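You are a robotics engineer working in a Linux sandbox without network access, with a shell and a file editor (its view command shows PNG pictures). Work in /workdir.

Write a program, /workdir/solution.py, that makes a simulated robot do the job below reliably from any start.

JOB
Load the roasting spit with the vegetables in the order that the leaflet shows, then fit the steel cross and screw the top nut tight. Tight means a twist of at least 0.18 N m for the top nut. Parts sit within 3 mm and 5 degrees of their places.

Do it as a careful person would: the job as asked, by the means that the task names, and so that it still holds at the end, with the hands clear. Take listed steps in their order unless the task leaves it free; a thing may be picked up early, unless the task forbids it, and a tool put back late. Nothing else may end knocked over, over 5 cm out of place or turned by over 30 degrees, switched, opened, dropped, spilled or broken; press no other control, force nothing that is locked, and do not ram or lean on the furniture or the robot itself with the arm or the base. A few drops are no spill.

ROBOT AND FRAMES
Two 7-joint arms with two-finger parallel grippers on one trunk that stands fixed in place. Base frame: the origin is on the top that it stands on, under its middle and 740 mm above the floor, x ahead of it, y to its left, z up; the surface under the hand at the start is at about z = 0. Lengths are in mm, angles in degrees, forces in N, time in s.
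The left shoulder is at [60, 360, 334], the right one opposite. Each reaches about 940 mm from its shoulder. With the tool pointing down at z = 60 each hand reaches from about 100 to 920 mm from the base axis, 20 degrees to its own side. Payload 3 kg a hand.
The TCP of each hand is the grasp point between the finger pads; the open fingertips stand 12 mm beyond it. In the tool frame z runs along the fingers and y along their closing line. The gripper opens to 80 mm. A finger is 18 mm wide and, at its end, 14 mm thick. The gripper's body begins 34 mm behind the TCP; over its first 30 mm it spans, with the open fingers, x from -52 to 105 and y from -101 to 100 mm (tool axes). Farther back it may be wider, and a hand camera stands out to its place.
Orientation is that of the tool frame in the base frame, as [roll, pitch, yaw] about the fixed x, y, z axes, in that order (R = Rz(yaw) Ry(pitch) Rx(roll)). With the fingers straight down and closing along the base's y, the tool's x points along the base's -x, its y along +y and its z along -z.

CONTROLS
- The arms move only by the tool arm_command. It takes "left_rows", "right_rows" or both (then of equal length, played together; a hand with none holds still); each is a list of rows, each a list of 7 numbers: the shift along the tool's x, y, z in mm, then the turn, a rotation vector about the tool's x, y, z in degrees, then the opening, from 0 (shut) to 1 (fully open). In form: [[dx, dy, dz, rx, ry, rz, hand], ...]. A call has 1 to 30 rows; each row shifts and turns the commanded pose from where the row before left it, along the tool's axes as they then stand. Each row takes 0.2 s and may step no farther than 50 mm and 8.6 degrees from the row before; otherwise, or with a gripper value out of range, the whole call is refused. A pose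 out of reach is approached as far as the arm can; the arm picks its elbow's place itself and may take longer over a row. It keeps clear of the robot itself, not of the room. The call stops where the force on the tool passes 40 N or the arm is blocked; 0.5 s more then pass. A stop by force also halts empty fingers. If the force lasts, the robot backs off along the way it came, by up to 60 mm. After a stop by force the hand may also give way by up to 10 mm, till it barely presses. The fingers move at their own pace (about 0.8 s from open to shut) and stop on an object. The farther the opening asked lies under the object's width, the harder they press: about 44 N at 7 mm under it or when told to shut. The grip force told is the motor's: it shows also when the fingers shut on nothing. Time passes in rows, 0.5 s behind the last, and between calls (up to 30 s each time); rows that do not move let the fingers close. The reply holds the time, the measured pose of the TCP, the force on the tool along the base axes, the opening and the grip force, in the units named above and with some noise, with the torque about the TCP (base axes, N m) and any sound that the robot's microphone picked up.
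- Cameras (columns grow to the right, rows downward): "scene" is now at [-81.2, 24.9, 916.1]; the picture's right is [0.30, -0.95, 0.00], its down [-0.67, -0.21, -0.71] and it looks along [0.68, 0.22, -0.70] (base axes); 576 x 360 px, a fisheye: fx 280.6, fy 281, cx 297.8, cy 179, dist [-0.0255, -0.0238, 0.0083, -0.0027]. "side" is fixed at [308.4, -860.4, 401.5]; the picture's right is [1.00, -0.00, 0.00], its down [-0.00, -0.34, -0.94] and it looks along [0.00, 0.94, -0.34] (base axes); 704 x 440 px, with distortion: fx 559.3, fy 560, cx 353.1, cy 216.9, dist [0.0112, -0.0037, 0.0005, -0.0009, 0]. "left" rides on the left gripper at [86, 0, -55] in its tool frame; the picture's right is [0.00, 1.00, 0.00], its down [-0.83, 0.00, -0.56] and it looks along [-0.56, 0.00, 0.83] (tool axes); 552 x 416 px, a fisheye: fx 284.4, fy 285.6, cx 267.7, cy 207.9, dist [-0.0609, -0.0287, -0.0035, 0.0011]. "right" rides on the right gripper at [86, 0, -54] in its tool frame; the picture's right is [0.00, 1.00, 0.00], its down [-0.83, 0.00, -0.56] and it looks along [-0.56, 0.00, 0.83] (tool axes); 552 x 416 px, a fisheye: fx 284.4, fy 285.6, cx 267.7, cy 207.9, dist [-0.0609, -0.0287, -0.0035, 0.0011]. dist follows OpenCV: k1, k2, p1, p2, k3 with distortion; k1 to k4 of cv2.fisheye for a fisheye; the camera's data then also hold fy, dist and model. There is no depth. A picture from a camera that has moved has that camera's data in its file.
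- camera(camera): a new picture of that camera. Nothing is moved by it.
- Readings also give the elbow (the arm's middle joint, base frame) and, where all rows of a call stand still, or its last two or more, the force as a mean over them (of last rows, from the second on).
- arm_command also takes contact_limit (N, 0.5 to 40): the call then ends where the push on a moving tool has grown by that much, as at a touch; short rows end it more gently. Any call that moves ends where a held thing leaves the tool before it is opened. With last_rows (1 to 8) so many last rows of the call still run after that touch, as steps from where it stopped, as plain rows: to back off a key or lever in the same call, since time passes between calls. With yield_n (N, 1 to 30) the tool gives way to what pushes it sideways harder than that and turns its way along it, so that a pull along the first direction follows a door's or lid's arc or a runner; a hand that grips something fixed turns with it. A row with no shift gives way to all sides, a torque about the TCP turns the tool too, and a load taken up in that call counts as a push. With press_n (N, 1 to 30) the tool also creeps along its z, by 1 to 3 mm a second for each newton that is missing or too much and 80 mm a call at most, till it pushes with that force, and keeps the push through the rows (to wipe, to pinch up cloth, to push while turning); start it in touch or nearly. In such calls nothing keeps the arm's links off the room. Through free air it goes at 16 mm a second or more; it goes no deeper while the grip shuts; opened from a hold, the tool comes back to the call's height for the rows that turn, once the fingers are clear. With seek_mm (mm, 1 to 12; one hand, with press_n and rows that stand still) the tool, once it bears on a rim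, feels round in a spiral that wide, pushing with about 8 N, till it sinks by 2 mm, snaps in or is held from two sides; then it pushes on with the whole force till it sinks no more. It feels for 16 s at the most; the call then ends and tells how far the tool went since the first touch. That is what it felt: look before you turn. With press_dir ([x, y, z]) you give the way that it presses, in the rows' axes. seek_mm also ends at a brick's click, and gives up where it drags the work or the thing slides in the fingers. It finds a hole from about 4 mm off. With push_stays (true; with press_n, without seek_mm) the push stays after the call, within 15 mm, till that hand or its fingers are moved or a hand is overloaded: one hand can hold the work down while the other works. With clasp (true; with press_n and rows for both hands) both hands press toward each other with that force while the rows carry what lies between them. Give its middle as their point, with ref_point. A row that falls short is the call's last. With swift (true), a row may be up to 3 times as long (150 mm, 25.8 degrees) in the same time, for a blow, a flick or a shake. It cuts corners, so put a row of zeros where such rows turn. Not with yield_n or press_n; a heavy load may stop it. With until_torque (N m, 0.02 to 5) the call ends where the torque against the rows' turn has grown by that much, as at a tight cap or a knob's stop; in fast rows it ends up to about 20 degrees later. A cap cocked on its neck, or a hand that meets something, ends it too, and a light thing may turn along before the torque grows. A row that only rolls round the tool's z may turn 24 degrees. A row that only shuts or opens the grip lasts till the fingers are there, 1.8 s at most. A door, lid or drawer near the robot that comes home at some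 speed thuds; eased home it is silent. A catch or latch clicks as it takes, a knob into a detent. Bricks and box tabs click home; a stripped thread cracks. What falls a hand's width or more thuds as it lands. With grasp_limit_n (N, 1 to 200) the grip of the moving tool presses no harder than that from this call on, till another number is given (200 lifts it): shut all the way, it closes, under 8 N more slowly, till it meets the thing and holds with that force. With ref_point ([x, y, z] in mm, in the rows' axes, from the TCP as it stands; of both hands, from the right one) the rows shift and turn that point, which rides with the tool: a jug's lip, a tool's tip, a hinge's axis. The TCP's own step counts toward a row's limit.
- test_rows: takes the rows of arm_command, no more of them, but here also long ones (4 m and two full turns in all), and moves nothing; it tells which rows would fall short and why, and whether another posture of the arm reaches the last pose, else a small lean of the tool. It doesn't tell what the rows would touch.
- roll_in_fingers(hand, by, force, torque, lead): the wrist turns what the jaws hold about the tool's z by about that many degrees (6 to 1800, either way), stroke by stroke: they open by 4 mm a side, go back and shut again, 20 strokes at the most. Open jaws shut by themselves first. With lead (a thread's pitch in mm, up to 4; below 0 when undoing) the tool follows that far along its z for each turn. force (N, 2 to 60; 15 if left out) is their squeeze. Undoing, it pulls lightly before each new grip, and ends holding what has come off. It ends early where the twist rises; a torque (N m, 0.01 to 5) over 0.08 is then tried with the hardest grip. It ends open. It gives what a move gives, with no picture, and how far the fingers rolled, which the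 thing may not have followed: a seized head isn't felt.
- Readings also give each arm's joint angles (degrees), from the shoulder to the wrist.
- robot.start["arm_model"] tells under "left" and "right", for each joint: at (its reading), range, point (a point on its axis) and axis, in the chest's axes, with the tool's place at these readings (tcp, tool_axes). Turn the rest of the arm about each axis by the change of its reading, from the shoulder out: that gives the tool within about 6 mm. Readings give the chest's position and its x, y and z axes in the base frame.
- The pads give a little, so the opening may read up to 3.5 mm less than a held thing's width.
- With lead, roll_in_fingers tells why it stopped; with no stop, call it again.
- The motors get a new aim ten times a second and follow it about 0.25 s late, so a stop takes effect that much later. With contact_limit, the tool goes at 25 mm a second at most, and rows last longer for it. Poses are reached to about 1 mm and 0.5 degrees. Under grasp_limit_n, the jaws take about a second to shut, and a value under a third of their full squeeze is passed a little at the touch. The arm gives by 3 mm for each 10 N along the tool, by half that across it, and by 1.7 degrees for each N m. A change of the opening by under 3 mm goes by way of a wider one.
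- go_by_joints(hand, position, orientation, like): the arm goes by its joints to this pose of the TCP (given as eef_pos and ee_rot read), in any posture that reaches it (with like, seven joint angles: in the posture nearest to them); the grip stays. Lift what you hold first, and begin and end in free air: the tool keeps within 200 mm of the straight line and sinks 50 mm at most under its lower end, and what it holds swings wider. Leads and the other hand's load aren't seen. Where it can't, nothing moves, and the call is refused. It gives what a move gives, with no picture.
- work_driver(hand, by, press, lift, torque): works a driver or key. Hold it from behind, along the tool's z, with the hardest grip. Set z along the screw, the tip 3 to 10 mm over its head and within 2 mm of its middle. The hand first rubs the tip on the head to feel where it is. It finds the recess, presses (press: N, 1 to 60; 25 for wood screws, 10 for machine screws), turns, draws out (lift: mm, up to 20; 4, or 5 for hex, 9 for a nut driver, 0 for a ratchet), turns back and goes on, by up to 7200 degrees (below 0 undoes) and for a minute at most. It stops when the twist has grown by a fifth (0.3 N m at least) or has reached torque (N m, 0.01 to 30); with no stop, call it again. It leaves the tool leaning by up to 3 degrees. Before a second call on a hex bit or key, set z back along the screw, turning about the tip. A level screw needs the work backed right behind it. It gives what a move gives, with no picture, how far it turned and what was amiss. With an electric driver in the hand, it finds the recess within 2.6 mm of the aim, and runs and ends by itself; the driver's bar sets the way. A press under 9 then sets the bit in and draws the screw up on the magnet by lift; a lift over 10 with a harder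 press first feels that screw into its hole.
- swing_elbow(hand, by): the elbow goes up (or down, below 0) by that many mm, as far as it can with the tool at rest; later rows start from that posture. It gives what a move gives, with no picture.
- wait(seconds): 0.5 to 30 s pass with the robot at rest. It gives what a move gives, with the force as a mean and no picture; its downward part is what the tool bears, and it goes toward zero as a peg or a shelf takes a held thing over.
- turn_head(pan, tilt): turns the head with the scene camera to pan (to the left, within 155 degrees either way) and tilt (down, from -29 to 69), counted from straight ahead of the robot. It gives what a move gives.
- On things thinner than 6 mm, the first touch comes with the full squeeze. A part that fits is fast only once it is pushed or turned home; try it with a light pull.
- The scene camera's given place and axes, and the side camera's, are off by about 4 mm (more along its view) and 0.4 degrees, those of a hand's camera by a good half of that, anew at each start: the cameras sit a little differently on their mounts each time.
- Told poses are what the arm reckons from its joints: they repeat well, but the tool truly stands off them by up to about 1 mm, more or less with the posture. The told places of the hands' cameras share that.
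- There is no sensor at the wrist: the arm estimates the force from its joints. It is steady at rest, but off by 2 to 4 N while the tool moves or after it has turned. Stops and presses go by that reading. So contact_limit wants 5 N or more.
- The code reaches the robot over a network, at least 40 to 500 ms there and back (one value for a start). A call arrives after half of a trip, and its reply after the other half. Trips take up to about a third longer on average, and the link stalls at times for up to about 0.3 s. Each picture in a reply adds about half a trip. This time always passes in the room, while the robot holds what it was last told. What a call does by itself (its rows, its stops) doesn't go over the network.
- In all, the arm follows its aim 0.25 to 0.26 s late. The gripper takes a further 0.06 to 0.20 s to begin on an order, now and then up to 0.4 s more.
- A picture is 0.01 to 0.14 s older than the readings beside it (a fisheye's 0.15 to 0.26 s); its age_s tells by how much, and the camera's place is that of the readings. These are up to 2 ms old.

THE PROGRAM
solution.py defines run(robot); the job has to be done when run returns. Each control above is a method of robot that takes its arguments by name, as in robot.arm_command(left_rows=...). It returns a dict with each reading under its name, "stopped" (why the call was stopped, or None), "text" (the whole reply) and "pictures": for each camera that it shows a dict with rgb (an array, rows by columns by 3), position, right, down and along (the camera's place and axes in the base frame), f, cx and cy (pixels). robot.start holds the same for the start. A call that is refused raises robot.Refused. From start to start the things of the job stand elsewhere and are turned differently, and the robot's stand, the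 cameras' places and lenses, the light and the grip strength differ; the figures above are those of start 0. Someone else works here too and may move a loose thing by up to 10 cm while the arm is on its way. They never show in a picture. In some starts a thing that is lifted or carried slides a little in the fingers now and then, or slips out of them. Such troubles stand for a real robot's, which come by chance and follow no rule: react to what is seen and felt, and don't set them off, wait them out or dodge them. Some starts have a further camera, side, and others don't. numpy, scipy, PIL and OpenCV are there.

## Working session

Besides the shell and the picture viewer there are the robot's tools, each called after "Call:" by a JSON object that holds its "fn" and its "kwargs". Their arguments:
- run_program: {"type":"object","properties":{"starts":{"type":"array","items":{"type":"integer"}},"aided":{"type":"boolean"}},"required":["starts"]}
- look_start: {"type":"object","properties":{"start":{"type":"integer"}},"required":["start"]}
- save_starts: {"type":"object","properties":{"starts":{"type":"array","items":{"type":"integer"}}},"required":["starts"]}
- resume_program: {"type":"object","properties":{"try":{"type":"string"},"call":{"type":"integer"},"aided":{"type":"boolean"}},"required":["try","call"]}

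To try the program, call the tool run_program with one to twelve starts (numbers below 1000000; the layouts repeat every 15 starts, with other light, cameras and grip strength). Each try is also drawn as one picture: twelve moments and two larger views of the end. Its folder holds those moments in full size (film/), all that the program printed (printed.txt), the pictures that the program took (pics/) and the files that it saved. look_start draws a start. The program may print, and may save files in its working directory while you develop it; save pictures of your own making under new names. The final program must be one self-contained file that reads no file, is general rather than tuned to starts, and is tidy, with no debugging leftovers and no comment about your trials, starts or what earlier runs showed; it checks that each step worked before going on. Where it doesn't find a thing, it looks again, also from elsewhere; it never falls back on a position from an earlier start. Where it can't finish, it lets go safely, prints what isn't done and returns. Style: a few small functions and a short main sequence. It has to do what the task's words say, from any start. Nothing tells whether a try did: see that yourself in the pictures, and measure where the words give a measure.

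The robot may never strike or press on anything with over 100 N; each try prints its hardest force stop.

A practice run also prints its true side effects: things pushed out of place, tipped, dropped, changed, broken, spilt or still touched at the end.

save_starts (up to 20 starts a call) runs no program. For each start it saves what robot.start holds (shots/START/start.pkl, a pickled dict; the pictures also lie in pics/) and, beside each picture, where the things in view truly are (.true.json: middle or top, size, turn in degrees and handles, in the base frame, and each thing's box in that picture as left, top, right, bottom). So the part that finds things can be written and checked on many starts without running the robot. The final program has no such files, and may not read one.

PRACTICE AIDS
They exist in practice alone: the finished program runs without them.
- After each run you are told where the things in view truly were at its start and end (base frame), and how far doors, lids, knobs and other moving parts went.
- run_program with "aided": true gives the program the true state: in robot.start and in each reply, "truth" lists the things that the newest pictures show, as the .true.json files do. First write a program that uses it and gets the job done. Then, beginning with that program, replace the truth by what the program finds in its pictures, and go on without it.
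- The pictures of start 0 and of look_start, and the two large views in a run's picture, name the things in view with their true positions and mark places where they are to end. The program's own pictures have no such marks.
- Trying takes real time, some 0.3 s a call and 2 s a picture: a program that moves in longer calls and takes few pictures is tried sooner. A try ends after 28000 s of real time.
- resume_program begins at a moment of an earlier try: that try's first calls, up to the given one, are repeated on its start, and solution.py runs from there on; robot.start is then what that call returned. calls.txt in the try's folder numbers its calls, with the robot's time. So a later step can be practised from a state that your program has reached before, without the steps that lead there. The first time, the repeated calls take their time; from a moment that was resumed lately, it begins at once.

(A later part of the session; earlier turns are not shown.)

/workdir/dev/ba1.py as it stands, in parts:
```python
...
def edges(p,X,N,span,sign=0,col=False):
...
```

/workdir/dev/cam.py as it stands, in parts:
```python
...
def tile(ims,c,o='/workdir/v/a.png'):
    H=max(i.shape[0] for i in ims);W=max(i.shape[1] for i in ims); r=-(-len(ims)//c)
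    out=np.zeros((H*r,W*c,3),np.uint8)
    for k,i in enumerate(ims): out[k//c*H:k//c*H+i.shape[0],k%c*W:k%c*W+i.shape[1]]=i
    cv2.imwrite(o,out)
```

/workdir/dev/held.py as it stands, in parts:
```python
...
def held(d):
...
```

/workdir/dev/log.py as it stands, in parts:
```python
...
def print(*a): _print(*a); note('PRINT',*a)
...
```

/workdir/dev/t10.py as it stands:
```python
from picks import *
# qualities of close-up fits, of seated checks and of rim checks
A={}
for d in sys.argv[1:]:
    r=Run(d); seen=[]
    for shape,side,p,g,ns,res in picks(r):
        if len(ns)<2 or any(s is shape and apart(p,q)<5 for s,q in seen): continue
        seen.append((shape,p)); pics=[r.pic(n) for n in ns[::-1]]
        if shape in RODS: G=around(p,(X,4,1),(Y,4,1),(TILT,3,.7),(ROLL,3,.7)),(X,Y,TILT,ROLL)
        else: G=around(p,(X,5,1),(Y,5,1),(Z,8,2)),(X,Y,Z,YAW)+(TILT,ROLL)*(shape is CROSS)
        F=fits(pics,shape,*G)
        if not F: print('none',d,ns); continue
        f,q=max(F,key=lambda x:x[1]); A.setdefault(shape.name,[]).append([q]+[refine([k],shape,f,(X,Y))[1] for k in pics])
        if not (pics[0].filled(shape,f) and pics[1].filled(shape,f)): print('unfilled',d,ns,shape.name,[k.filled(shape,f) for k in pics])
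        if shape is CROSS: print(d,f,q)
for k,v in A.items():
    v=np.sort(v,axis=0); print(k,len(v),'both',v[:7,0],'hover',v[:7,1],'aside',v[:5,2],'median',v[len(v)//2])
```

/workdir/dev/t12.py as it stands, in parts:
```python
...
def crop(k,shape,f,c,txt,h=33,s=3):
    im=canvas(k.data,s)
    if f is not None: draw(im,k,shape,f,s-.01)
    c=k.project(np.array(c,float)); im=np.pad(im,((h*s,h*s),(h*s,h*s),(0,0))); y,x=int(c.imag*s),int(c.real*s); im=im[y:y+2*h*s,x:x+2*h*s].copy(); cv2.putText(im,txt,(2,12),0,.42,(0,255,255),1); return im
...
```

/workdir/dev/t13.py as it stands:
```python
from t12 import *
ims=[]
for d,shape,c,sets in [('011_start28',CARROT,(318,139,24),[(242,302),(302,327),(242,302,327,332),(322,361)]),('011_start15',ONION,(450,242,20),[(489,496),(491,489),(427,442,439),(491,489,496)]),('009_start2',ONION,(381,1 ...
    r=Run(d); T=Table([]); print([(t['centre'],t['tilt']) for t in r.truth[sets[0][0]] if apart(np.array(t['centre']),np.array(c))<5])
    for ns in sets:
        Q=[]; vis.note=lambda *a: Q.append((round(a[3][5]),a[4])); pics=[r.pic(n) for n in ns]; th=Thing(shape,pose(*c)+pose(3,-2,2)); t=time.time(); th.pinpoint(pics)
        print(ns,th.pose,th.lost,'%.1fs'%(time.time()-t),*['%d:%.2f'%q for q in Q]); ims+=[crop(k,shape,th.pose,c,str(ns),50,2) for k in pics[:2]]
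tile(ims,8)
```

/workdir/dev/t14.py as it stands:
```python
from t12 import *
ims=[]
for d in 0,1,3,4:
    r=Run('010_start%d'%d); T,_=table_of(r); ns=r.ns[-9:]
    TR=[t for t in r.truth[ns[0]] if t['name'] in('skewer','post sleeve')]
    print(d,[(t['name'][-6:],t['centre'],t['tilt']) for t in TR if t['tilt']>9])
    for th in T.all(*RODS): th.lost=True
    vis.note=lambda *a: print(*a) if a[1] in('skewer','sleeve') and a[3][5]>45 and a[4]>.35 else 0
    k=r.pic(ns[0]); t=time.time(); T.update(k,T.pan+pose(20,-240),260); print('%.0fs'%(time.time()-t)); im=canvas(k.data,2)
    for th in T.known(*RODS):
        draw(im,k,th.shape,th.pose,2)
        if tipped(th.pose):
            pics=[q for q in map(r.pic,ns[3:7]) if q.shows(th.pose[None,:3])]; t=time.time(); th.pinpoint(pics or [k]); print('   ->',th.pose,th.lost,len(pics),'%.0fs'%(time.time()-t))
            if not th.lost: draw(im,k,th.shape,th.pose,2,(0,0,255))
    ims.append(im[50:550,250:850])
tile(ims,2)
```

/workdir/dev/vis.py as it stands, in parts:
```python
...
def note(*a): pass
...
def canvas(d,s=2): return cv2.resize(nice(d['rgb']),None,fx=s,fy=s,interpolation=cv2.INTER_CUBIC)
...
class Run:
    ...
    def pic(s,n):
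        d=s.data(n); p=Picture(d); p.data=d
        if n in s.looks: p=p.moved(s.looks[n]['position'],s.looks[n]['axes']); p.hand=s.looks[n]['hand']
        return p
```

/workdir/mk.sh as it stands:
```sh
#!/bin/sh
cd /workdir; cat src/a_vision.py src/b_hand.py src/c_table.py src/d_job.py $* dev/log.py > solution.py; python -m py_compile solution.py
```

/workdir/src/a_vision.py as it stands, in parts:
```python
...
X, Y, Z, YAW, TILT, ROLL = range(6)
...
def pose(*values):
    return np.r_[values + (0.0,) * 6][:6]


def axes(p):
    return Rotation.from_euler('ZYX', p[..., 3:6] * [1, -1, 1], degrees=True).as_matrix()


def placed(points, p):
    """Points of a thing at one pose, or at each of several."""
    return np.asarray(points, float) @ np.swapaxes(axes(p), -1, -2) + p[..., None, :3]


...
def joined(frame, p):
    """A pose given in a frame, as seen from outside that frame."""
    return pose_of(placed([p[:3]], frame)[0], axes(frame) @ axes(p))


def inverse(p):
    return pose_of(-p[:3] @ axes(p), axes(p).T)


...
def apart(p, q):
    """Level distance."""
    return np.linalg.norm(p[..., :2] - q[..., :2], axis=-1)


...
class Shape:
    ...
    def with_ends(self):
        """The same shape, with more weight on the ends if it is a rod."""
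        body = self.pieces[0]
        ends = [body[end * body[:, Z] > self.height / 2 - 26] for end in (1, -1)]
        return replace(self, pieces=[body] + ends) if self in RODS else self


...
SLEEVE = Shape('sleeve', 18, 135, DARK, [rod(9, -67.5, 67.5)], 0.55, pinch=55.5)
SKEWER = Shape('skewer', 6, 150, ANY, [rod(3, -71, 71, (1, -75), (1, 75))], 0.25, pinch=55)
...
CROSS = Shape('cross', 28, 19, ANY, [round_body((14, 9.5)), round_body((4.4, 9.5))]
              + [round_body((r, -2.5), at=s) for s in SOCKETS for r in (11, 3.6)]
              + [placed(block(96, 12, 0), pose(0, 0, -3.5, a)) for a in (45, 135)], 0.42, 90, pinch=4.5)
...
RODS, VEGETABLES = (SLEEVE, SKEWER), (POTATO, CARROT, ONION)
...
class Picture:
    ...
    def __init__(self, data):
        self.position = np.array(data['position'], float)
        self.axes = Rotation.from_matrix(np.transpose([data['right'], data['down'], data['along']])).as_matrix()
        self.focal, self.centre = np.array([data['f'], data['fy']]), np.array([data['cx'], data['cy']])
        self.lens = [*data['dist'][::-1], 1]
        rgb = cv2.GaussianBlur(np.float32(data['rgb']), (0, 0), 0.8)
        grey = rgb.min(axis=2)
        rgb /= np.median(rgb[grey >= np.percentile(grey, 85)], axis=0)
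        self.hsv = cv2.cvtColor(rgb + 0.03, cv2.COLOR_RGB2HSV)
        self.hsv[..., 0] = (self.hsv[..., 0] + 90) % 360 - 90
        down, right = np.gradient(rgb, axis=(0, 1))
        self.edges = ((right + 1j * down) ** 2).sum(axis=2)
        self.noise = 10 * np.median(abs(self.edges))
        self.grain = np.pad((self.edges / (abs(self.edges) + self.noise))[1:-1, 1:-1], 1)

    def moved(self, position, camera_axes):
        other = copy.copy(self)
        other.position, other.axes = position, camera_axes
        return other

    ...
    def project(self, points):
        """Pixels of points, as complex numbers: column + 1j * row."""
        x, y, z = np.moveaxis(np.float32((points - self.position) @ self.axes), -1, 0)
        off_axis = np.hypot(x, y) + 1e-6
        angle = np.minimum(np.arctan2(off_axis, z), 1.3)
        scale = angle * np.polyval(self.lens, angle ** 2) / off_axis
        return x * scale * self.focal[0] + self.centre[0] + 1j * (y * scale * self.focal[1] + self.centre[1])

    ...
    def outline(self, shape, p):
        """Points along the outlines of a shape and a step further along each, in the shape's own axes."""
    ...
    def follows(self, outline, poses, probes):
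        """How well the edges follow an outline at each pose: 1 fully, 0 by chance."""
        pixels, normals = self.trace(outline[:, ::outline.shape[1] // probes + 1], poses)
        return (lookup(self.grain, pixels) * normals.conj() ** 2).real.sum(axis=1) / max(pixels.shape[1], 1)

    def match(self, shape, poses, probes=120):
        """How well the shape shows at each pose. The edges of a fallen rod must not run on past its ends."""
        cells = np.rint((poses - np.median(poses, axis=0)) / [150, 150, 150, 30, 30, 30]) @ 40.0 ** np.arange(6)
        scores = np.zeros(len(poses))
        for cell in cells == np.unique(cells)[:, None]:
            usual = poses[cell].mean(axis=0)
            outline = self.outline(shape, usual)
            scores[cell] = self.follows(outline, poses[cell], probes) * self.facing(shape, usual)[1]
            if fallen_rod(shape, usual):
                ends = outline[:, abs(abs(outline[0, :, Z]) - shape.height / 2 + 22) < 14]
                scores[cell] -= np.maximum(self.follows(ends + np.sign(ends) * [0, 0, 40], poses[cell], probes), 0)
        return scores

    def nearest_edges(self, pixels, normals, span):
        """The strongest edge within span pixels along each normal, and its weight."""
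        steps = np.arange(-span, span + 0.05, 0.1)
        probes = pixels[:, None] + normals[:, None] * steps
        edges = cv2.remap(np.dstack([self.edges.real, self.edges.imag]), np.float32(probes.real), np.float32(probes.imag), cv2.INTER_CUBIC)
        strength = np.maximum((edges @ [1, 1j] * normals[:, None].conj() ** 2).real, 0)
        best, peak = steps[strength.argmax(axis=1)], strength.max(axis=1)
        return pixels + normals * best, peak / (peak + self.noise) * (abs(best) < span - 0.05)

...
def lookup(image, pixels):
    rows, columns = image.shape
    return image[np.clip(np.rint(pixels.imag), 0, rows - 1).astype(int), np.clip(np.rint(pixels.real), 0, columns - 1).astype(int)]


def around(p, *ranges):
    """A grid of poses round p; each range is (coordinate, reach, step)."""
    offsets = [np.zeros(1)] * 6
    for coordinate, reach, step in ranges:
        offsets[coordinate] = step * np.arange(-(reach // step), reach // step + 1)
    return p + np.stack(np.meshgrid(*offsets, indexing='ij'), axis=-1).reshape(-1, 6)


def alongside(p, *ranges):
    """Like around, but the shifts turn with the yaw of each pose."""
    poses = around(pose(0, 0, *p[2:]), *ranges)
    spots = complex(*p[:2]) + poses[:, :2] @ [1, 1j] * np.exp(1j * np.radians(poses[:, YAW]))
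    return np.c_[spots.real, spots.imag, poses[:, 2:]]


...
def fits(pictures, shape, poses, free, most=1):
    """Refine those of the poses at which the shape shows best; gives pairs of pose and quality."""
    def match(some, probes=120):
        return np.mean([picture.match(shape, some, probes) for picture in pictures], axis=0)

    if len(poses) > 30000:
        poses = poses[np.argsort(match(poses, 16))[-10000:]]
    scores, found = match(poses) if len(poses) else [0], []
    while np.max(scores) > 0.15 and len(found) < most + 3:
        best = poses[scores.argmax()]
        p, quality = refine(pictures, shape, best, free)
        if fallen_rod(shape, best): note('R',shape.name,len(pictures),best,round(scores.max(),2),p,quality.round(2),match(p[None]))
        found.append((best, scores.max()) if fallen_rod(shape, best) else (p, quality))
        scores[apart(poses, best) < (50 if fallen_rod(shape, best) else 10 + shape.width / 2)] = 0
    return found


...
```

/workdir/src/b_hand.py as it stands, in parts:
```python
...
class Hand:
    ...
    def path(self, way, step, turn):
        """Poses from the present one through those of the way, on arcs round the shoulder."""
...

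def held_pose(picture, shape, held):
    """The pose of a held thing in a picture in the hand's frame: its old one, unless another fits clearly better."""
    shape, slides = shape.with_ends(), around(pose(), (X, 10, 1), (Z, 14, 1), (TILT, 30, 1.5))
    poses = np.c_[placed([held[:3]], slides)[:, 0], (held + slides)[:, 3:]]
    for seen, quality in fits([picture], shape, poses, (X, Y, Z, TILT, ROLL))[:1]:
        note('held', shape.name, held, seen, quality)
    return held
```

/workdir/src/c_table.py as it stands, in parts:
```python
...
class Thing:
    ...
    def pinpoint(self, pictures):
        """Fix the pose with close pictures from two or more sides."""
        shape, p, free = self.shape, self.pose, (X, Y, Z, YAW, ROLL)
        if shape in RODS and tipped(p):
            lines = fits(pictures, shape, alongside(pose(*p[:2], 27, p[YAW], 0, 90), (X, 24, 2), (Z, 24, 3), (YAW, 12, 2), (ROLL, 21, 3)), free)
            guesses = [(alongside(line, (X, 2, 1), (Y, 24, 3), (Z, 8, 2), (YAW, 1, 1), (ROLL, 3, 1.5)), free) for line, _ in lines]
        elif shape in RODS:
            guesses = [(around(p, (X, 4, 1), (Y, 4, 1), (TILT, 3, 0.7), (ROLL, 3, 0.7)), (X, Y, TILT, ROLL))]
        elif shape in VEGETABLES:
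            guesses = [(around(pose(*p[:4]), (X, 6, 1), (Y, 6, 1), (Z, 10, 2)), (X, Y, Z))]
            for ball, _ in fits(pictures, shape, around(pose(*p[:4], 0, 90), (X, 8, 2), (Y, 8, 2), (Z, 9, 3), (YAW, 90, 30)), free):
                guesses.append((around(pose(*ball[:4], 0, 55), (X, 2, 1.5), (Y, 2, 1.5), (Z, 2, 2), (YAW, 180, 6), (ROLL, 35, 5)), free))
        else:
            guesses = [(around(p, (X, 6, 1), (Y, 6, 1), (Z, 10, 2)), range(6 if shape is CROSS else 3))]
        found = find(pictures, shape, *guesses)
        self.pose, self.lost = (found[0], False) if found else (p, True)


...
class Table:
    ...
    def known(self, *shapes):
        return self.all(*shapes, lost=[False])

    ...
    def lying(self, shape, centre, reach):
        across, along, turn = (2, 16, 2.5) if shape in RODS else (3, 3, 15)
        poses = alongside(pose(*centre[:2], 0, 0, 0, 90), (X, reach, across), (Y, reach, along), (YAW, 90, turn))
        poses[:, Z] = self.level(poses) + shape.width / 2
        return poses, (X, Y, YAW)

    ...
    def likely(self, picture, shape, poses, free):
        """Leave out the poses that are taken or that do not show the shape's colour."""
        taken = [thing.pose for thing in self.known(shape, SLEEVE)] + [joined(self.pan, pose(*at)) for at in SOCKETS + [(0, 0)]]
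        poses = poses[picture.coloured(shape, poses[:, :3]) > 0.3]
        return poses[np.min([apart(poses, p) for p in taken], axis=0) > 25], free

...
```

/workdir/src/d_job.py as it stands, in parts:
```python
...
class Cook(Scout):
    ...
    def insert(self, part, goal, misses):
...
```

```bash
cd /workdir && python - <<'E'
p='src/a_vision.py'; s=open(p).read()
s=s.replace('''                ends = outline[:, abs(abs(outline[0, :, Z]) - shape.height / 2 + 22) < 14]
                scores[cell] -= np.maximum(self.follows(ends + np.sign(ends) * [0, 0, 40], poses[cell], probes), 0)
        return scores
''','''                scores[cell] -= self.unlike_rod(shape, outline, poses[cell], probes)
        return scores

    def unlike_rod(self, shape, outline, poses, probes):
        """What speaks against a fallen rod: edges that run on past its ends, and different ground on its two sides."""
        ends = outline[:, abs(abs(outline[0, :, Z]) - shape.height / 2 + 22) < 14]
        beyond = self.follows(ends + np.sign(ends) * [0, 0, 40], poses, probes // 2)
        beside = np.array([(shape.width / 2 + 6, 0, z) for z in np.linspace(-60, 60, probes // 5)])
        one, other = (lookup(self.rgb, self.project(placed(beside * [side, 1, 1], poses))) for side in (1, -1))
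        return np.maximum(beyond, 0) + 0.5 * np.mean(abs(one - other).sum(axis=2) > 0.15 * (one + other).sum(axis=2), axis=1)
''').replace('''"""How well the shape shows at each pose. The edges of a fallen rod must not run on past its ends."""''','''"""How well the shape shows at each pose."""''')
s=s.replace("        rgb /= np.median(rgb[grey >= np.percentile(grey, 85)], axis=0)\n","        self.rgb = rgb = rgb / np.median(rgb[grey >= np.percentile(grey, 85)], axis=0)\n")
s=s.replace("round(scores.max(),2),p,quality.round(2),match(p[None]))","round(scores.max(),2))")
open(p,'w').write(s)
p='src/c_table.py'; s=open(p).read()
s=s.replace("self.known(shape, SLEEVE)","self.known(shape, SLEEVE, CROSS)")
s=s.replace('''(YAW, 90, turn))
''','''(YAW, 90, turn))
        poses = poses[apart(poses, centre) < reach]
''')
open(p,'w').write(s)
E
sed -i 's/a\[4\]>.35/a[4]>.35 and a[2]==1/' dev/t14.py; python dev/t14.py
```

```text
0 [('sleeve', [603.0, -315.0, 9.0], 90), ('skewer', [345.0, -310.0, 23.0], 106), ('skewer', [339.0, -307.0, 3.0], 90)]Traceback (most recent call last):
  File "/workdir/dev/t14.py", line 9, in <module>
    k=r.pic(ns[0]); t=time.time(); T.update(k,T.pan+pose(20,-240),260); print('%.0fs'%(time.time()-t)); im=canvas(k.data,2)
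                                   ~~~~~~~~^^^^^^^^^^^^^^^^^^^^^^^^^^^
  File "/workdir/src/c_table.py", line 113, in update
    found = find([picture], shape, *guesses, most=len(self.missing(shape)))
  File "/workdir/src/a_vision.py", line 325, in find
    ranked = [(0.06 * rank - quality, *p) for rank, guess in enumerate(guesses) for p, quality in fits(pictures, shape, *guess, most)
                                                                                                  ~~~~^^^^^^^^^^^^^^^^^^^^^^^^^^^^^^^
  File "/workdir/src/a_vision.py", line 310, in fits
    poses = poses[np.argsort(match(poses, 16))[-10000:]]
                             ~~~~~^^^^^^^^^^^
  File "/workdir/src/a_vision.py", line 307, in match
    return np.mean([picture.match(shape, some, probes) for picture in pictures], axis=0)
                    ~~~~~~~~~~~~~^^^^^^^^^^^^^^^^^^^^^
  File "/workdir/src/a_vision.py", line 219, in match
    scores[cell] -= self.unlike_rod(shape, outline, poses[cell], probes)
                    ~~~~~~~~~~~~~~~^^^^^^^^^^^^^^^^^^^^^^^^^^^^^^^^^^^^^
  File "/workdir/src/a_vision.py", line 227, in unlike_rod
    one, other = (lookup(self.rgb, self.project(placed(beside * [side, 1, 1], poses))) for side in (1, -1))
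    ^^^^^^^^^^
  File "/workdir/src/a_vision.py", line 227, in <genexpr>
    one, other = (lookup(self.rgb, self.project(placed(beside * [side, 1, 1], poses))) for side in (1, -1))
                  ~~~~~~^^^^^^^^^^^^^^^^^^^^^^^^^^^^^^^^^^^^^^^^^^^^^^^^^^^^^^^^^^^^^^
  File "/workdir/src/a_vision.py", line 250, in lookup
    rows, columns = image.shape
    ^^^^^^^^^^^^^
ValueError: too many values to unpack (expected 2)
```

```bash
cd /workdir && sed -i 's/rows, columns = image.shape$/rows, columns = image.shape[:2]/' src/a_vision.py; python dev/t14.py
```

```text
0 [('sleeve', [603.0, -315.0, 9.0], 90), ('skewer', [345.0, -310.0, 23.0], 106), ('skewer', [339.0, -307.0, 3.0], 90)]
R skewer 1 [ 347.64 -312.24    3.     87.5     0.     90.  ] 0.73
13s
   -> [ 344.59 -310.32   24.     91.5     0.     73.5 ] False 4 7s
1 [('skewer', [308.0, -341.0, 3.0], 90)]
R skewer 1 [ 312.1  -334.48    3.    -47.5     0.     90.  ] 0.7
R skewer 1 [ 213.89 -223.08    3.    -17.5     0.     90.  ] 0.36
R skewer 1 [ 118.14 -300.12    3.     27.5     0.     90.  ] 0.36
14s
   -> [ 308.43 -339.33    1.    -46.5     0.     93.  ] False 4 8s
3 [('sleeve', [491.0, -354.0, 28.0], 107), ('skewer', [322.0, -286.0, 3.0], 90), ('skewer', [420.0, -260.0, 37.0], 90)]
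R skewer 1 [ 439.92 -278.49    3.     10.      0.     90.  ] 0.39
12s
4 [('sleeve', [488.0, -194.0, 9.0], 90), ('skewer', [346.0, -171.0, 23.0], 106), ('skewer', [352.0, -233.0, 24.0], 107)]
R sleeve 1 [ 485.22 -193.88    9.      5.      0.     90.  ] 0.56
R skewer 1 [ 369.66 -225.11    3.    -67.5     0.     90.  ] 0.64
R skewer 1 [ 357.04 -163.07    3.    -77.5     0.     90.  ] 0.61
R skewer 1 [ 310.89 -250.1     3.    -65.      0.     90.  ] 0.37
12s
   -> [ 487.21 -193.71    9.      5.      0.     88.5 ] False 2 3s
   -> [ 355.5  -230.17   25.    -66.5     0.    108.  ] False 4 6s
   -> [ 346.15 -170.17   24.    -79.5     0.    105.  ] False 4 6s
```

```bash
cd /workdir && cat > /tmp/a.py <<'E'
import sys; sys.path.insert(0,'/workdir/dev')
from t12 import *
ims=[]
for d,c in (0,pose(339,-307,3,35,0,90)),(3,pose(322,-286,3,-22,0,90)),(3,pose(420,-260,37,9,0,90)):
    r=Run('010_start%d'%d); ns=r.ns[-9:]
    for n in ns[:1]+ns[3:7]:
        k=r.pic(n); P=alongside(c,(X,4,1),(Y,6,3),(YAW,2,1)); o=k.outline(SKEWER,c); f=k.follows(o,P,120); b=P[f.argmax()][None]
        g=k.grain; e=cv2.GaussianBlur(np.dstack([k.edges.real,k.edges.imag]),(0,0),1.2)@[1,1j]; k.grain=e/(abs(e)+k.noise)
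        print(d,n,'follows %.2f unlike %.2f'%(f.max(),k.unlike_rod(SKEWER,o,b,120)[0]),'smooth %.2f %.2f'%(k.follows(o,P,120).max(),k.match(SKEWER,P).max()))
        ims.append(crop(k,SKEWER,None,c[:3],str(n),75,2))
tile(ims,5)
E
python /tmp/a.py
```

```text
0 166 follows 0.60 unlike 0.08 smooth 0.77 0.64
0 177 follows 0.64 unlike 0.21 smooth 0.79 0.68
0 180 follows 0.77 unlike 0.11 smooth 0.83 0.72
0 183 follows 0.71 unlike 0.21 smooth 0.81 0.63
0 186 follows 0.71 unlike 0.04 smooth 0.82 0.78
3 166 follows 0.65 unlike 0.17 smooth 0.76 0.60
3 177 follows 0.84 unlike 0.17 smooth 0.89 0.75
3 180 follows 0.88 unlike 0.15 smooth 0.92 0.80
3 183 follows 0.82 unlike 0.14 smooth 0.90 0.78
3 186 follows 0.78 unlike 0.22 smooth 0.91 0.71
3 166 follows 0.71 unlike 0.50 smooth 0.81 0.42
3 177 follows 0.76 unlike 0.61 smooth 0.84 0.36
3 180 follows 0.81 unlike 0.60 smooth 0.84 0.31
3 183 follows 0.51 unlike 0.61 smooth 0.63 0.14
3 186 follows 0.78 unlike 0.50 smooth 0.88 0.38
```

View /workdir/v/a.png

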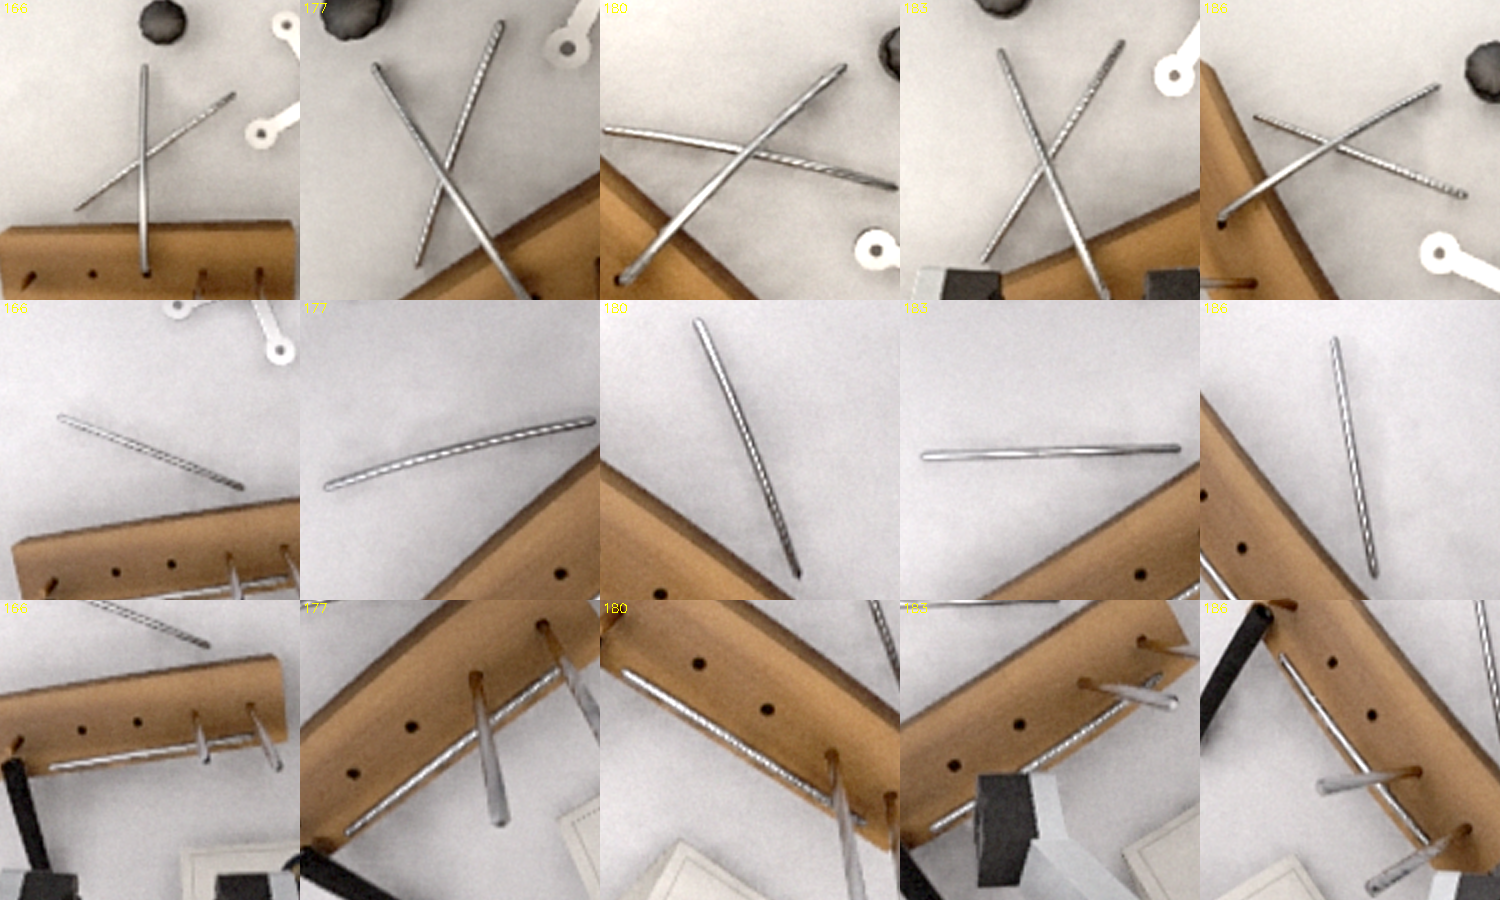

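```bash
cd /workdir && python - <<'E'
p='src/a_vision.py'; s=open(p).read()
s=s.replace('''        self.edges = ((right + 1j * down) ** 2).sum(axis=2)
        self.noise = 10 * np.median(abs(self.edges))
        self.grain = np.pad((self.edges / (abs(self.edges) + self.noise))[1:-1, 1:-1], 1)
''','''        edges = ((right + 1j * down) ** 2).sum(axis=2)
        self.edges, self.noise = np.dstack([edges.real, edges.imag]), 10 * np.median(abs(edges))
        smooth = cv2.GaussianBlur(self.edges, (0, 0), 1)[1:-1, 1:-1] @ [1, 1j]
        self.grain = np.pad(smooth / (abs(smooth) + self.noise), 1)
''').replace("cv2.remap(np.dstack([self.edges.real, self.edges.imag]),","cv2.remap(self.edges,")
s=s.replace('''        beside = np.array([(shape.width / 2 + 6, 0, z) for z in np.linspace(-60, 60, probes // 5)])
        one, other = (lookup(self.rgb, self.project(placed(beside * [side, 1, 1], poses))) for side in (1, -1))
        return np.maximum(beyond, 0) + 0.5 * np.mean(abs(one - other).sum(axis=2) > 0.15 * (one + other).sum(axis=2), axis=1)
''','''        sides = [[(x, 0, z) for z in np.linspace(-60, 60, probes // 5)] for x in (-8, 8)]
        one, other = (lookup(self.rgb, self.project(placed(side, poses))) for side in sides)
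        border = np.mean(abs(one - other).sum(axis=2) > 0.15 * (one + other).sum(axis=2), axis=1)
        return np.maximum(beyond, 0) + 0.4 * border * (shape is SKEWER)
''').replace("edges that run on past its ends, and different ground on its two sides.","edges that run on past its ends or, for a skewer, unlike ground on its sides.")
open(p,'w').write(s)
E
sed -i 's/a\[4\]>.35/a[4]>.4/' dev/t14.py; (python dev/t14.py > /tmp/o1; python dev/t13.py >> /tmp/o1) & OMP_NUM_THREADS=1 python dev/t11.py $(cd runs; ls -d 011*) | sed "s/('potato', 7[0-9])//; s/('carrot', 7[0-9])//" | cut -c1-130; wait; cat /tmp/o1
```

```text
011_start15 13s missing [] [('skewer', 8), , ] leaflet [array([624.,  32., 127.,   0.,  60.,   0.])] cross [ 295. -193.   10.  -13
011_start16 13s missing [] [('skewer', 3), ('skewer', 3), , ] leaflet [array([614., -59., 127.,  -2.,  63.,   0.])] cross [ 204. -
011_start18 14s missing [] [('skewer', 5), ('skewer', 3), , ] leaflet [array([597., -14., 127.,   2.,  60.,   0.])] cross [ 193. -
011_start19 15s missing [] [('skewer', 3), , ] leaflet [array([564., -72., 127.,   3.,  61.,   0.])] cross [ 184. -227.   10.   25
011_start20 14s missing [] [('skewer', 3), ('potato', 3), , ('carrot', 3), , ('onion', 3)] leaflet [array([602.,   7., 127.,   3.,
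011_start21 13s missing [] [('skewer', 3), ('skewer', 3), , ] leaflet [array([595.,  44., 127.,  -4.,  60.,   0.])] cross [142. -9
011_start23 13s missing [] [('skewer', 3), ('skewer', 3), , ] leaflet [] cross [227.  70.  10. -21.   1.   1.]
011_start24 12s missing [] [('skewer', 3), ('skewer', 3), ('skewer', 4), , ] leaflet [array([612., 268., 127.,  -0.,  59.,   0.])]
011_start25 13s missing [] [('skewer', 3), ('skewer', 4), ('skewer', 3), ('skewer', 3), , ] leaflet [array([584.,  65., 127.,   2.
011_start26 14s missing [] [('skewer', 3), ('potato', 3), ('potato', 3), ('potato', 3), , ('carrot', 3), , ('carrot', 3)] leaflet 
011_start27 16s missing [] [('skewer', 3), ('skewer', 3), , ] leaflet [array([613., 169., 127.,   1.,  59.,   0.])] cross [ 203. -
011_start28 17s missing [] [('skewer', 3), ('skewer', 3), , ] leaflet [array([618., 115., 127.,   1.,  62.,   0.])] cross [ 211. -
0 [('sleeve', [603.0, -315.0, 9.0], 90), ('skewer', [345.0, -310.0, 23.0], 106), ('skewer', [339.0, -307.0, 3.0], 90)]
R skewer 1 [ 347.64 -312.24    3.     87.5     0.     90.  ] 0.78
14s
   -> [ 344.59 -310.32   21.     91.5     0.     70.5 ] False 4 8s
1 [('skewer', [308.0, -341.0, 3.0], 90)]
R sleeve 1 [ 361.24 -367.93    9.      7.5     0.     90.  ] 0.49
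R sleeve 1 [ 459.56 -356.4     9.     62.5     0.     90.  ] 0.49
R sleeve 1 [ 373.5  -267.32    9.    -25.      0.     90.  ] 0.47
R skewer 1 [ 313.45 -335.95    3.    -47.5     0.     90.  ] 0.77
R skewer 1 [ 270.31 -373.98    3.    -55.      0.     90.  ] 0.45
R skewer 1 [ 371.98 -339.4    37.     -7.5     0.     90.  ] 0.44
R skewer 1 [ 216.46 -231.26    3.    -12.5     0.     90.  ] 0.42
16s
   -> [ 270.31 -373.98    3.    -55.      0.     90.  ] True 4 6s
   -> [ 309.12 -340.06    2.    -46.5     0.     91.5 ] False 4 7s
3 [('sleeve', [491.0, -354.0, 28.0], 107), ('skewer', [322.0, -286.0, 3.0], 90), ('skewer', [420.0, -260.0, 37.0], 90)]
R sleeve 1 [ 464.5  -369.89    9.    -77.5     0.     90.  ] 0.63
R sleeve 1 [ 515.35 -360.89    9.    -82.5     0.     90.  ] 0.49
R skewer 1 [ 441.89 -278.14    3.     10.      0.     90.  ] 0.58
R skewer 1 [ 326.11 -279.43    3.    -25.      0.     90.  ] 0.53
12s
   -> [ 484.12 -356.58   33.    -83.5     0.     78.  ] False 3 5s
   -> [ 434.94 -273.28    5.     10.      0.     93.  ] False 3 5s
   -> [ 323.97 -281.8    -1.    -24.      0.     75.  ] False 4 7s
4 [('sleeve', [488.0, -194.0, 9.0], 90), ('skewer', [346.0, -171.0, 23.0], 106), ('skewer', [352.0, -233.0, 24.0], 107)]
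R sleeve 1 [ 491.19 -193.36    9.      5.      0.     90.  ] 0.86
R skewer 1 [ 369.66 -225.11    3.    -67.5     0.     90.  ] 0.77
R skewer 1 [ 357.04 -163.07    3.    -77.5     0.     90.  ] 0.76
R skewer 1 [ 503.15 -167.08    3.     -5.      0.     90.  ] 0.46
R skewer 1 [449.91 -67.67  37.   -45.     0.    90.  ] 0.43
R skewer 1 [ 311.91 -250.93    3.    -60.      0.     90.  ] 0.42
R skewer 1 [ 301.22 -174.52    3.    -82.5     0.     90.  ] 0.41
17s
   -> [ 490.2  -193.41    5.      3.      0.     90.  ] False 2 4s
   -> [ 353.28 -232.57   24.    -65.5     0.    102.  ] False 4 9s
   -> [ 346.15 -170.17   22.    -79.5     0.    103.5 ] False 4 7s
[([318.0, 139.0, 23.0], 90)]
(242, 302) [318.34 138.86  24.62 183.79   0.    93.56] False 1.2s 94:0.66
(302, 327) [ 318.33  138.93   24.03 -174.71    0.     92.75] False 1.0s 93:0.63
(242, 302, 327, 332) [318.46 138.71  24.32 184.33   0.    94.31] False 2.0s 94:0.63
(322, 361) [319.35 139.77  23.52 185.54   0.    90.66] False 1.1s 0:0.48 91:0.64
[([450.0, 242.0, 19.0], 128)]
(489, 496) [ 450.13  241.33   21.02 -110.53    0.     53.75] False 0.9s 0:0.50 54:0.73
(491, 489) [ 449.32  240.94   21.58 -109.63    0.     52.65] False 0.9s 0:0.48 53:0.65
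(427, 442, 439) [ 441.07  249.21   21.64 -105.5     0.     52.35] False 1.5s 52:0.74
(491, 489, 496) [ 449.77  241.56   21.31 -109.34    0.     53.1 ] False 1.4s 0:0.46 53:0.66
[([381.0, 130.0, 27.0], 90)]
(157, 155) [381.06 130.39  29.7  -38.04   0.    72.87] False 1.1s 0:0.39 73:0.47
[([227.0, 229.0, 26.0], 90)]
(240, 238) [ 227.87  229.68   27.96 -239.51    0.     88.52] False 1.2s 0:0.37 89:0.66
(260, 258) [226.86 229.01  27.79 -61.42   0.    90.25] False 1.2s 90:0.61
(280, 278) [227.19 229.16  27.2  118.41   0.    90.  ] False 0.9s 90:0.66
(300, 298) [ 227.89  228.91   27.11 -239.77    0.     89.8 ] False 1.1s 0:0.31 90:0.71
(238, 258, 278, 298) [227.31 229.14  27.14 -61.36   0.    87.89] False 2.0s 88:0.75
```

```bash
cd /workdir && python - <<'E'
p='src/a_vision.py'; s=open(p).read()
s=s.replace('''        smooth = cv2.GaussianBlur(self.edges, (0, 0), 1)[1:-1, 1:-1] @ [1, 1j]
        self.grain = np.pad(smooth / (abs(smooth) + self.noise), 1)
''','''        grain = sum(e / (abs(e) + self.noise) for e in (edges, cv2.GaussianBlur(self.edges, (0, 0), 1) @ [1, 1j])) / 2
        self.grain = np.pad(grain[1:-1, 1:-1], 1)
''')
open(p,'w').write(s)
p='src/c_table.py'; s=open(p).read()
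a=s.index("            lines = fits("); b=s.index("        elif shape in RODS:")
s=s[:a]+'''            guesses = [(alongside(pose(*p[:2], 27, p[YAW], 0, 90), (X, 24, 2), (Z, 24, 3), (YAW, 12, 2), (ROLL, 21, 3)), free)]
            for _ in range(3):
                guesses = [(alongside(line, (X, 3, 1), (Y, 16, 4), (Z, 6, 2), (YAW, 2, 1), (ROLL, 6, 1.5)), free)
                           for guess in guesses for line, _ in fits(pictures, shape, *guess)[:1]]
'''+s[b:]
open(p,'w').write(s)
E
(python dev/t14.py > /tmp/o1; python dev/t13.py | tail -9 >> /tmp/o1) & OMP_NUM_THREADS=1 python dev/t10.py $(cd runs; ls -d 011*) | grep -v "^011"; wait; cat /tmp/o1
```

```text
unfilled 011_start18 [248, 250] carrot [np.False_, np.True_]
unfilled 011_start23 [311, 313] carrot [np.False_, np.True_]
sleeve 12 both [0.65 0.66 0.68 0.68 0.69 0.69 0.7 ] hover [0.57 0.59 0.63 0.67 0.68 0.68 0.75] aside [0.58 0.61 0.62 0.71 0.84] median [0.7  0.75 0.87]
skewer 48 both [0.45 0.58 0.59 0.6  0.61 0.61 0.61] hover [0.54 0.54 0.56 0.58 0.58 0.59 0.59] aside [0.28 0.59 0.66 0.67 0.68] median [0.66 0.65 0.75]
onion 48 both [0.36 0.49 0.52 0.52 0.54 0.55 0.56] hover [0.1  0.48 0.48 0.49 0.5  0.52 0.53] aside [0.62 0.64 0.64 0.64 0.65] median [0.66 0.64 0.72]
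potato 52 both [0.4  0.48 0.57 0.57 0.57 0.58 0.58] hover [0.14 0.5  0.52 0.52 0.53 0.54 0.54] aside [0.57 0.63 0.63 0.64 0.64] median [0.66 0.63 0.73]
carrot 65 both [0.38 0.39 0.68 0.69 0.7  0.7  0.7 ] hover [0.05 0.05 0.58 0.62 0.62 0.63 0.63] aside [0.75 0.78 0.79 0.8  0.8 ] median [0.76 0.71 0.85]
cross 17 both [0.59 0.64 0.64 0.65 0.65 0.67 0.68] hover [0.62 0.64 0.65 0.65 0.67 0.67 0.68] aside [0.57 0.57 0.62 0.65 0.65] median [0.69 0.69 0.72]
nut 11 both [0.77 0.77 0.86 0.87 0.9  0.91 0.92] hover [0.63 0.76 0.76 0.77 0.78 0.81 0.84] aside [0.98 0.98 0.99 0.99 0.99] median [0.91 0.81 0.99]
0 [('sleeve', [603.0, -315.0, 9.0], 90), ('skewer', [345.0, -310.0, 23.0], 106), ('skewer', [339.0, -307.0, 3.0], 90)]
R skewer 1 [ 347.55 -314.23    3.     87.5     0.     90.  ] 0.74
16s
   -> [ 347.44 -309.24   26.     90.5     0.     73.5 ] False 4 18s
1 [('skewer', [308.0, -341.0, 3.0], 90)]
R sleeve 1 [ 363.22 -354.26    9.      5.      0.     90.  ] 0.47
R sleeve 1 [ 459.56 -356.4     9.     62.5     0.     90.  ] 0.46
R sleeve 1 [ 373.5  -267.32    9.    -25.      0.     90.  ] 0.43
R skewer 1 [ 312.1  -334.48    3.    -47.5     0.     90.  ] 0.73
16s
   -> [ 309.88 -337.96    1.    -46.5     0.     94.5 ] False 4 16s
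3 [('sleeve', [491.0, -354.0, 28.0], 107), ('skewer', [322.0, -286.0, 3.0], 90), ('skewer', [420.0, -260.0, 37.0], 90)]
R sleeve 1 [ 505.14 -360.41    9.    -80.      0.     90.  ] 0.63
R sleeve 1 [ 455.02 -370.93    9.    -75.      0.     90.  ] 0.55
R skewer 1 [ 439.92 -278.49    3.     10.      0.     90.  ] 0.57
R skewer 1 [ 325.4  -277.83    3.    -22.5     0.     90.  ] 0.43
16s
   -> [ 488.66 -354.83   31.    -85.      0.     72.  ] False 3 11s
   -> [ 439.92 -278.49    3.     10.      0.     90.  ] True 3 12s
4 [('sleeve', [488.0, -194.0, 9.0], 90), ('skewer', [346.0, -171.0, 23.0], 106), ('skewer', [352.0, -233.0, 24.0], 107)]
R sleeve 1 [ 489.2  -193.53    9.      5.      0.     90.  ] 0.87
R skewer 1 [ 369.66 -225.11    3.    -67.5     0.     90.  ] 0.72
R skewer 1 [ 357.04 -163.07    3.    -77.5     0.     90.  ] 0.69
R skewer 1 [ 503.15 -167.08    3.     -5.      0.     90.  ] 0.42
13s
   -> [ 487.2  -193.64   14.      3.      0.     88.5 ] False 2 7s
   -> [ 351.04 -232.49   22.    -65.5     0.    106.5 ] False 4 14s
   -> [ 346.15 -170.17   24.    -79.5     0.    105.  ] False 4 15s
(491, 489, 496) [ 449.77  241.56   21.31 -109.34    0.     53.1 ] False 1.4s 0:0.46 53:0.66
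[([381.0, 130.0, 27.0], 90)]
(157, 155) [ 383.65  128.16   25.92 -221.66    0.     89.27] False 0.8s 0:0.39 89:0.53
[([227.0, 229.0, 26.0], 90)]
(240, 238) [227.87 229.68  27.96 120.49   0.    88.52] False 0.9s 0:0.37 89:0.66
(260, 258) [226.87 229.02  27.78 -61.46   0.    90.25] False 0.9s 90:0.62
(280, 278) [227.19 229.16  27.2  118.41   0.    90.  ] False 0.9s 90:0.66
(300, 298) [227.88 228.91  27.1  -59.81   0.    90.17] False 1.1s 0:0.31 90:0.70
(238, 258, 278, 298) [227.31 229.14  27.13 -61.38   0.    87.93] False 2.7s 88:0.75
```

```bash
cd /workdir && python - <<'E'
p='src/c_table.py'; s=open(p).read()
s=s.replace("(2, 16, 2.5) if","(2, 12, 2.5) if")
open(p,'w').write(s)
p='src/b_hand.py'; s=open(p).read()
s=s[:s.index('def held_pose')]+'''def held_pose(picture, shape, held):
    """The pose of a held thing in a picture in the hand's frame: its old one, unless another fits clearly better."""
    shape, slides = shape.with_ends(), around(pose(), (X, 6, 1), (Z, 14, 1), (TILT, 25, 1))
    poses = np.c_[placed([held[:3]], slides)[:, 0], (held + slides)[:, 3:]]
    feet = placed([[0, 0, -shape.height / 2]], np.r_[[held], poses])[:, 0]
    unmoved = (np.linalg.norm(feet[1:] - feet[0], axis=1) < 2.5) & (abs(slides).max(axis=1) < 4)
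    scores = picture.match(shape, poses)
    note('held', shape.name, held, slides[scores.argmax()], scores.max(), scores[unmoved].max())
    return poses[scores.argmax()] if scores.max() > scores[unmoved].max() + 0.1 else held
'''
open(p,'w').write(s)
E
cat > dev/t15.py <<'E'
from t12 import *
A={}; B={}; rng=np.random.default_rng(0); ims=[]
for d in sys.argv[1:]:
    r=Run(d); cnt={}
    for l in open(r.d+'/log.txt'):
        if l.startswith('   #'): n=int(l.split()[0][1:])
        if l.startswith('held'):
            shape=SH[l.split()[1]]; held=arr(re.findall(r'\[(.*?)\]',l)[0]); cnt[shape]=cnt.get(shape,0)+1
            if cnt[shape]>3: continue
            k=r.pic(n); h=inverse(k.hand); k=k.moved(placed([k.position],h)[0],axes(h)@k.axes); N=[]; vis.note=lambda *a:N.append(a)
            held_pose(k,shape,held); A.setdefault(shape.name,[]).append(np.r_[N[0][4]-N[0][5],N[0][5],N[0][3][[0,2,4]]])
            if N[0][4]-N[0][5]>.08: print(d,n,*N[0][1:])
            foot=lambda p:placed([[0,0,-shape.height/2]],p)[0]
            for name,sl in ('z',pose(0,0,6)),('t',pose(0,0,0,0,rng.choice([-1,1])*(4 if shape in RODS else 12))):
                wrong=joined(sl,held); got=held_pose(k,shape,wrong); B.setdefault((shape.name,name),[]).append(np.r_[N[-1][4]-N[-1][5],(foot(got)-foot(held))[[0,2]]])
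for k,v in A.items(): v=np.array(v); print(k,len(v),'margin',np.sort(v[:,0])[-4:],'score',np.percentile(v[:,1],[0,50]),'bias',np.median(v[:,2:],0),v[:,2:].std(0))
for k,v in B.items(): v=np.array(v); ok=v[:,0]>.1; print(k,'margin',np.percentile(v[:,0],[0,20,50]),'foot err',np.median(v[ok,1:],0),v[ok,1:].std(0))
E
python dev/t15.py $(cd runs; ls -d 011*) 2>&1 | tail -40
```

```text
011_start19 110 skewer [ -0.4   0.  -60.8   0.    0.1   0. ] [ 6.  0.  1.  0. 12.  0.] 0.5958147746058011 0.4989907610179552
011_start20 90 skewer [ -0.3   0.  -60.5   0.    0.2   0. ] [-2.  0.  3.  0. 10.  0.] 0.46807489501424526 0.3586253906643845
011_start20 110 skewer [  0.3   0.  -59.9   0.    0.2   0. ] [5. 0. 0. 0. 9. 0.] 0.5803479389716782 0.4665736436688062
011_start20 507 nut [ 0.4  0.  -7.7  0.  -0.2  0. ] [-2.  0.  5.  0.  1.  0.] 0.4526964437021167 0.2420639430148671
011_start21 70 skewer [  0.1   0.  -60.6   0.    0.1   0. ] [-1.  0.  3.  0.  9.  0.] 0.6315031622638267 0.5041272001999719
011_start21 90 skewer [  0.4   0.  -60.2   0.    0.1   0. ] [5. 0. 1. 0. 8. 0.] 0.5786203431359656 0.47841060932227064
011_start21 110 skewer [  0.3   0.  -59.2   0.    0.1   0. ] [ 2.  0.  3.  0. 17.  0.] 0.5854878573060006 0.4546323926649416
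011_start23 75 skewer [ -0.    0.  -60.6   0.   -0.2   0. ] [ -5.   0. -14.   0.  15.   0.] 0.5636436666894249 0.46307513045598975
011_start23 95 skewer [  0.5   0.  -59.7   0.    0.2   0. ] [-3.  0.  4.  0. 10.  0.] 0.41175982996950705 0.2836878980587586
011_start24 70 skewer [ -0.5   0.  -61.    0.   -0.1   0. ] [ -6.   0. -14.   0.  15.   0.] 0.5862701473781969 0.38936411239144686
011_start24 90 skewer [  0.9   0.  -60.5   0.    0.1   0. ] [ 2.  0.  2.  0. 11.  0.] 0.5017194936742917 0.37303906856679875
011_start25 75 skewer [  0.3   0.  -59.8   0.   -0.    0. ] [ 4.  0.  2.  0. 13.  0.] 0.633342163954181 0.5340571382520888
011_start25 95 skewer [ -0.1   0.  -61.    0.   -0.2   0. ] [ -6.   0. -13.   0.  15.   0.] 0.6266339496998766 0.5388495132368089
011_start25 115 skewer [ -0.2   0.  -60.2   0.   -0.1   0. ] [ 4.  0.  2.  0. 13.  0.] 0.7098619934912191 0.5795830518510878
011_start27 70 skewer [ -0.8   0.  -61.2   0.   -0.1   0. ] [ 2.  0.  2.  0. 10.  0.] 0.572461752164262 0.44141856509180466
011_start27 90 skewer [ -0.6   0.  -61.4   0.    0.1   0. ] [-3.  0.  5.  0. 10.  0.] 0.5748787154632634 0.45956060941352117
011_start28 70 skewer [  0.1   0.  -60.5   0.    0.1   0. ] [ -6.   0. -14.   0.  15.   0.] 0.5836592765492267 0.4581679849813539
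011_start28 90 skewer [  0.1   0.  -60.3   0.    0.1   0. ] [2. 0. 2. 0. 8. 0.] 0.5657900161078324 0.4810338387139362
011_start28 110 skewer [  0.3   0.  -60.3   0.    0.1   0. ] [ 3.  0.  2.  0. 14.  0.] 0.5860093635296598 0.45853912834019006
sleeve 12 margin [0.04 0.05 0.05 0.05] score [0.45 0.5 ] bias [-3.  2.  7.] [1.52 0.86 3.26]
skewer 36 margin [0.13 0.13 0.18 0.2 ] score [0.28 0.49] bias [-1.  2. 10.] [3.88 6.65 3.57]
onion 30 margin [0. 0. 0. 0.] score [0.54 0.65] bias [0. 0. 0.] [0.98 0.83 1.2 ]
potato 33 margin [0.01 0.01 0.02 0.04] score [0.43 0.63] bias [ 1. -1. -1.] [1.32 0.89 3.75]
carrot 36 margin [0.01 0.01 0.01 0.02] score [0.5  0.65] bias [ 1. -1. -1.] [0.88 0.71 0.72]
cross 11 margin [0.   0.   0.   0.08] score [0.28 0.36] bias [0. 0. 0.] [0.57 0.64 2.73]
nut 9 margin [0.01 0.01 0.02 0.21] score [0.24 0.62] bias [-2.  1.  1.] [1.05 2.   4.97]
('sleeve', 'z') margin [0.1  0.11 0.13] foot err [12.93  3.22] [5.5  1.02]
('sleeve', 't') margin [0.01 0.02 0.09] foot err [12.63  3.43] [8.53 1.43]
('skewer', 'z') margin [0.03 0.1  0.13] foot err [24.19  4.48] [4.67 2.97]
('skewer', 't') margin [0.04 0.1  0.13] foot err [26.28  3.2 ] [8.39 5.8 ]
('onion', 'z') margin [0.3  0.38 0.43] foot err [-0.71  0.  ] [0.96 0.6 ]
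('onion', 't') margin [0.   0.04 0.11] foot err [-0.62  0.06] [1.16 0.74]
('potato', 'z') margin [0.24 0.36 0.43] foot err [ 0.32 -1.  ] [1.21 3.09]
('potato', 't') margin [0.   0.02 0.07] foot err [-1.4 -0. ] [1.21 1.  ]
('carrot', 'z') margin [0.29 0.34 0.39] foot err [ 1. -1.] [0.84 3.63]
('carrot', 't') margin [0.04 0.08 0.1 ] foot err [ 0.67 -1.  ] [0.94 0.46]
('cross', 'z') margin [0.08 0.17 0.21] foot err [0. 0.] [1.01 0.63]
('cross', 't') margin [0.   0.2  0.26] foot err [-0.  0.] [0.42 0.45]
('nut', 'z') margin [0.01 0.33 0.44] foot err [-2.56  0.62] [2.33 2.21]
('nut', 't') margin [0.01 0.02 0.04] foot err [-5.63  4.01] [2.05 2.59]
```

```bash
cd /workdir && cat > /tmp/a.py <<'E'
import sys; sys.path.insert(0,'/workdir/dev')
from t12 import *
ims=[]
for d,ns in (20,(50,90,507)),(21,(70,110)),(24,(70,)),(25,(55,115)):
    r=Run('011_start%d'%d)
    for l in open(r.d+'/log.txt'):
        if l.startswith('   #'): n=int(l.split()[0][1:])
        if l.startswith('held') and n in ns:
            shape=SH[l.split()[1]]; held=arr(re.findall(r'\[(.*?)\]',l)[0]); k=r.pic(n); im=canvas(k.data,2); p=joined(k.hand,held)
            for z in 1,-1:
                q=k.project(placed([[0,0,z*shape.height/2]],p))[0]*2; cv2.line(im,(int(q.real)+25,int(q.imag)),(int(q.real)+55,int(q.imag)),(0,255,0))
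            ims.append(im[:800,440:640])
tile(ims,8)
E
python /tmp/a.py
```

```text
(no output)
```

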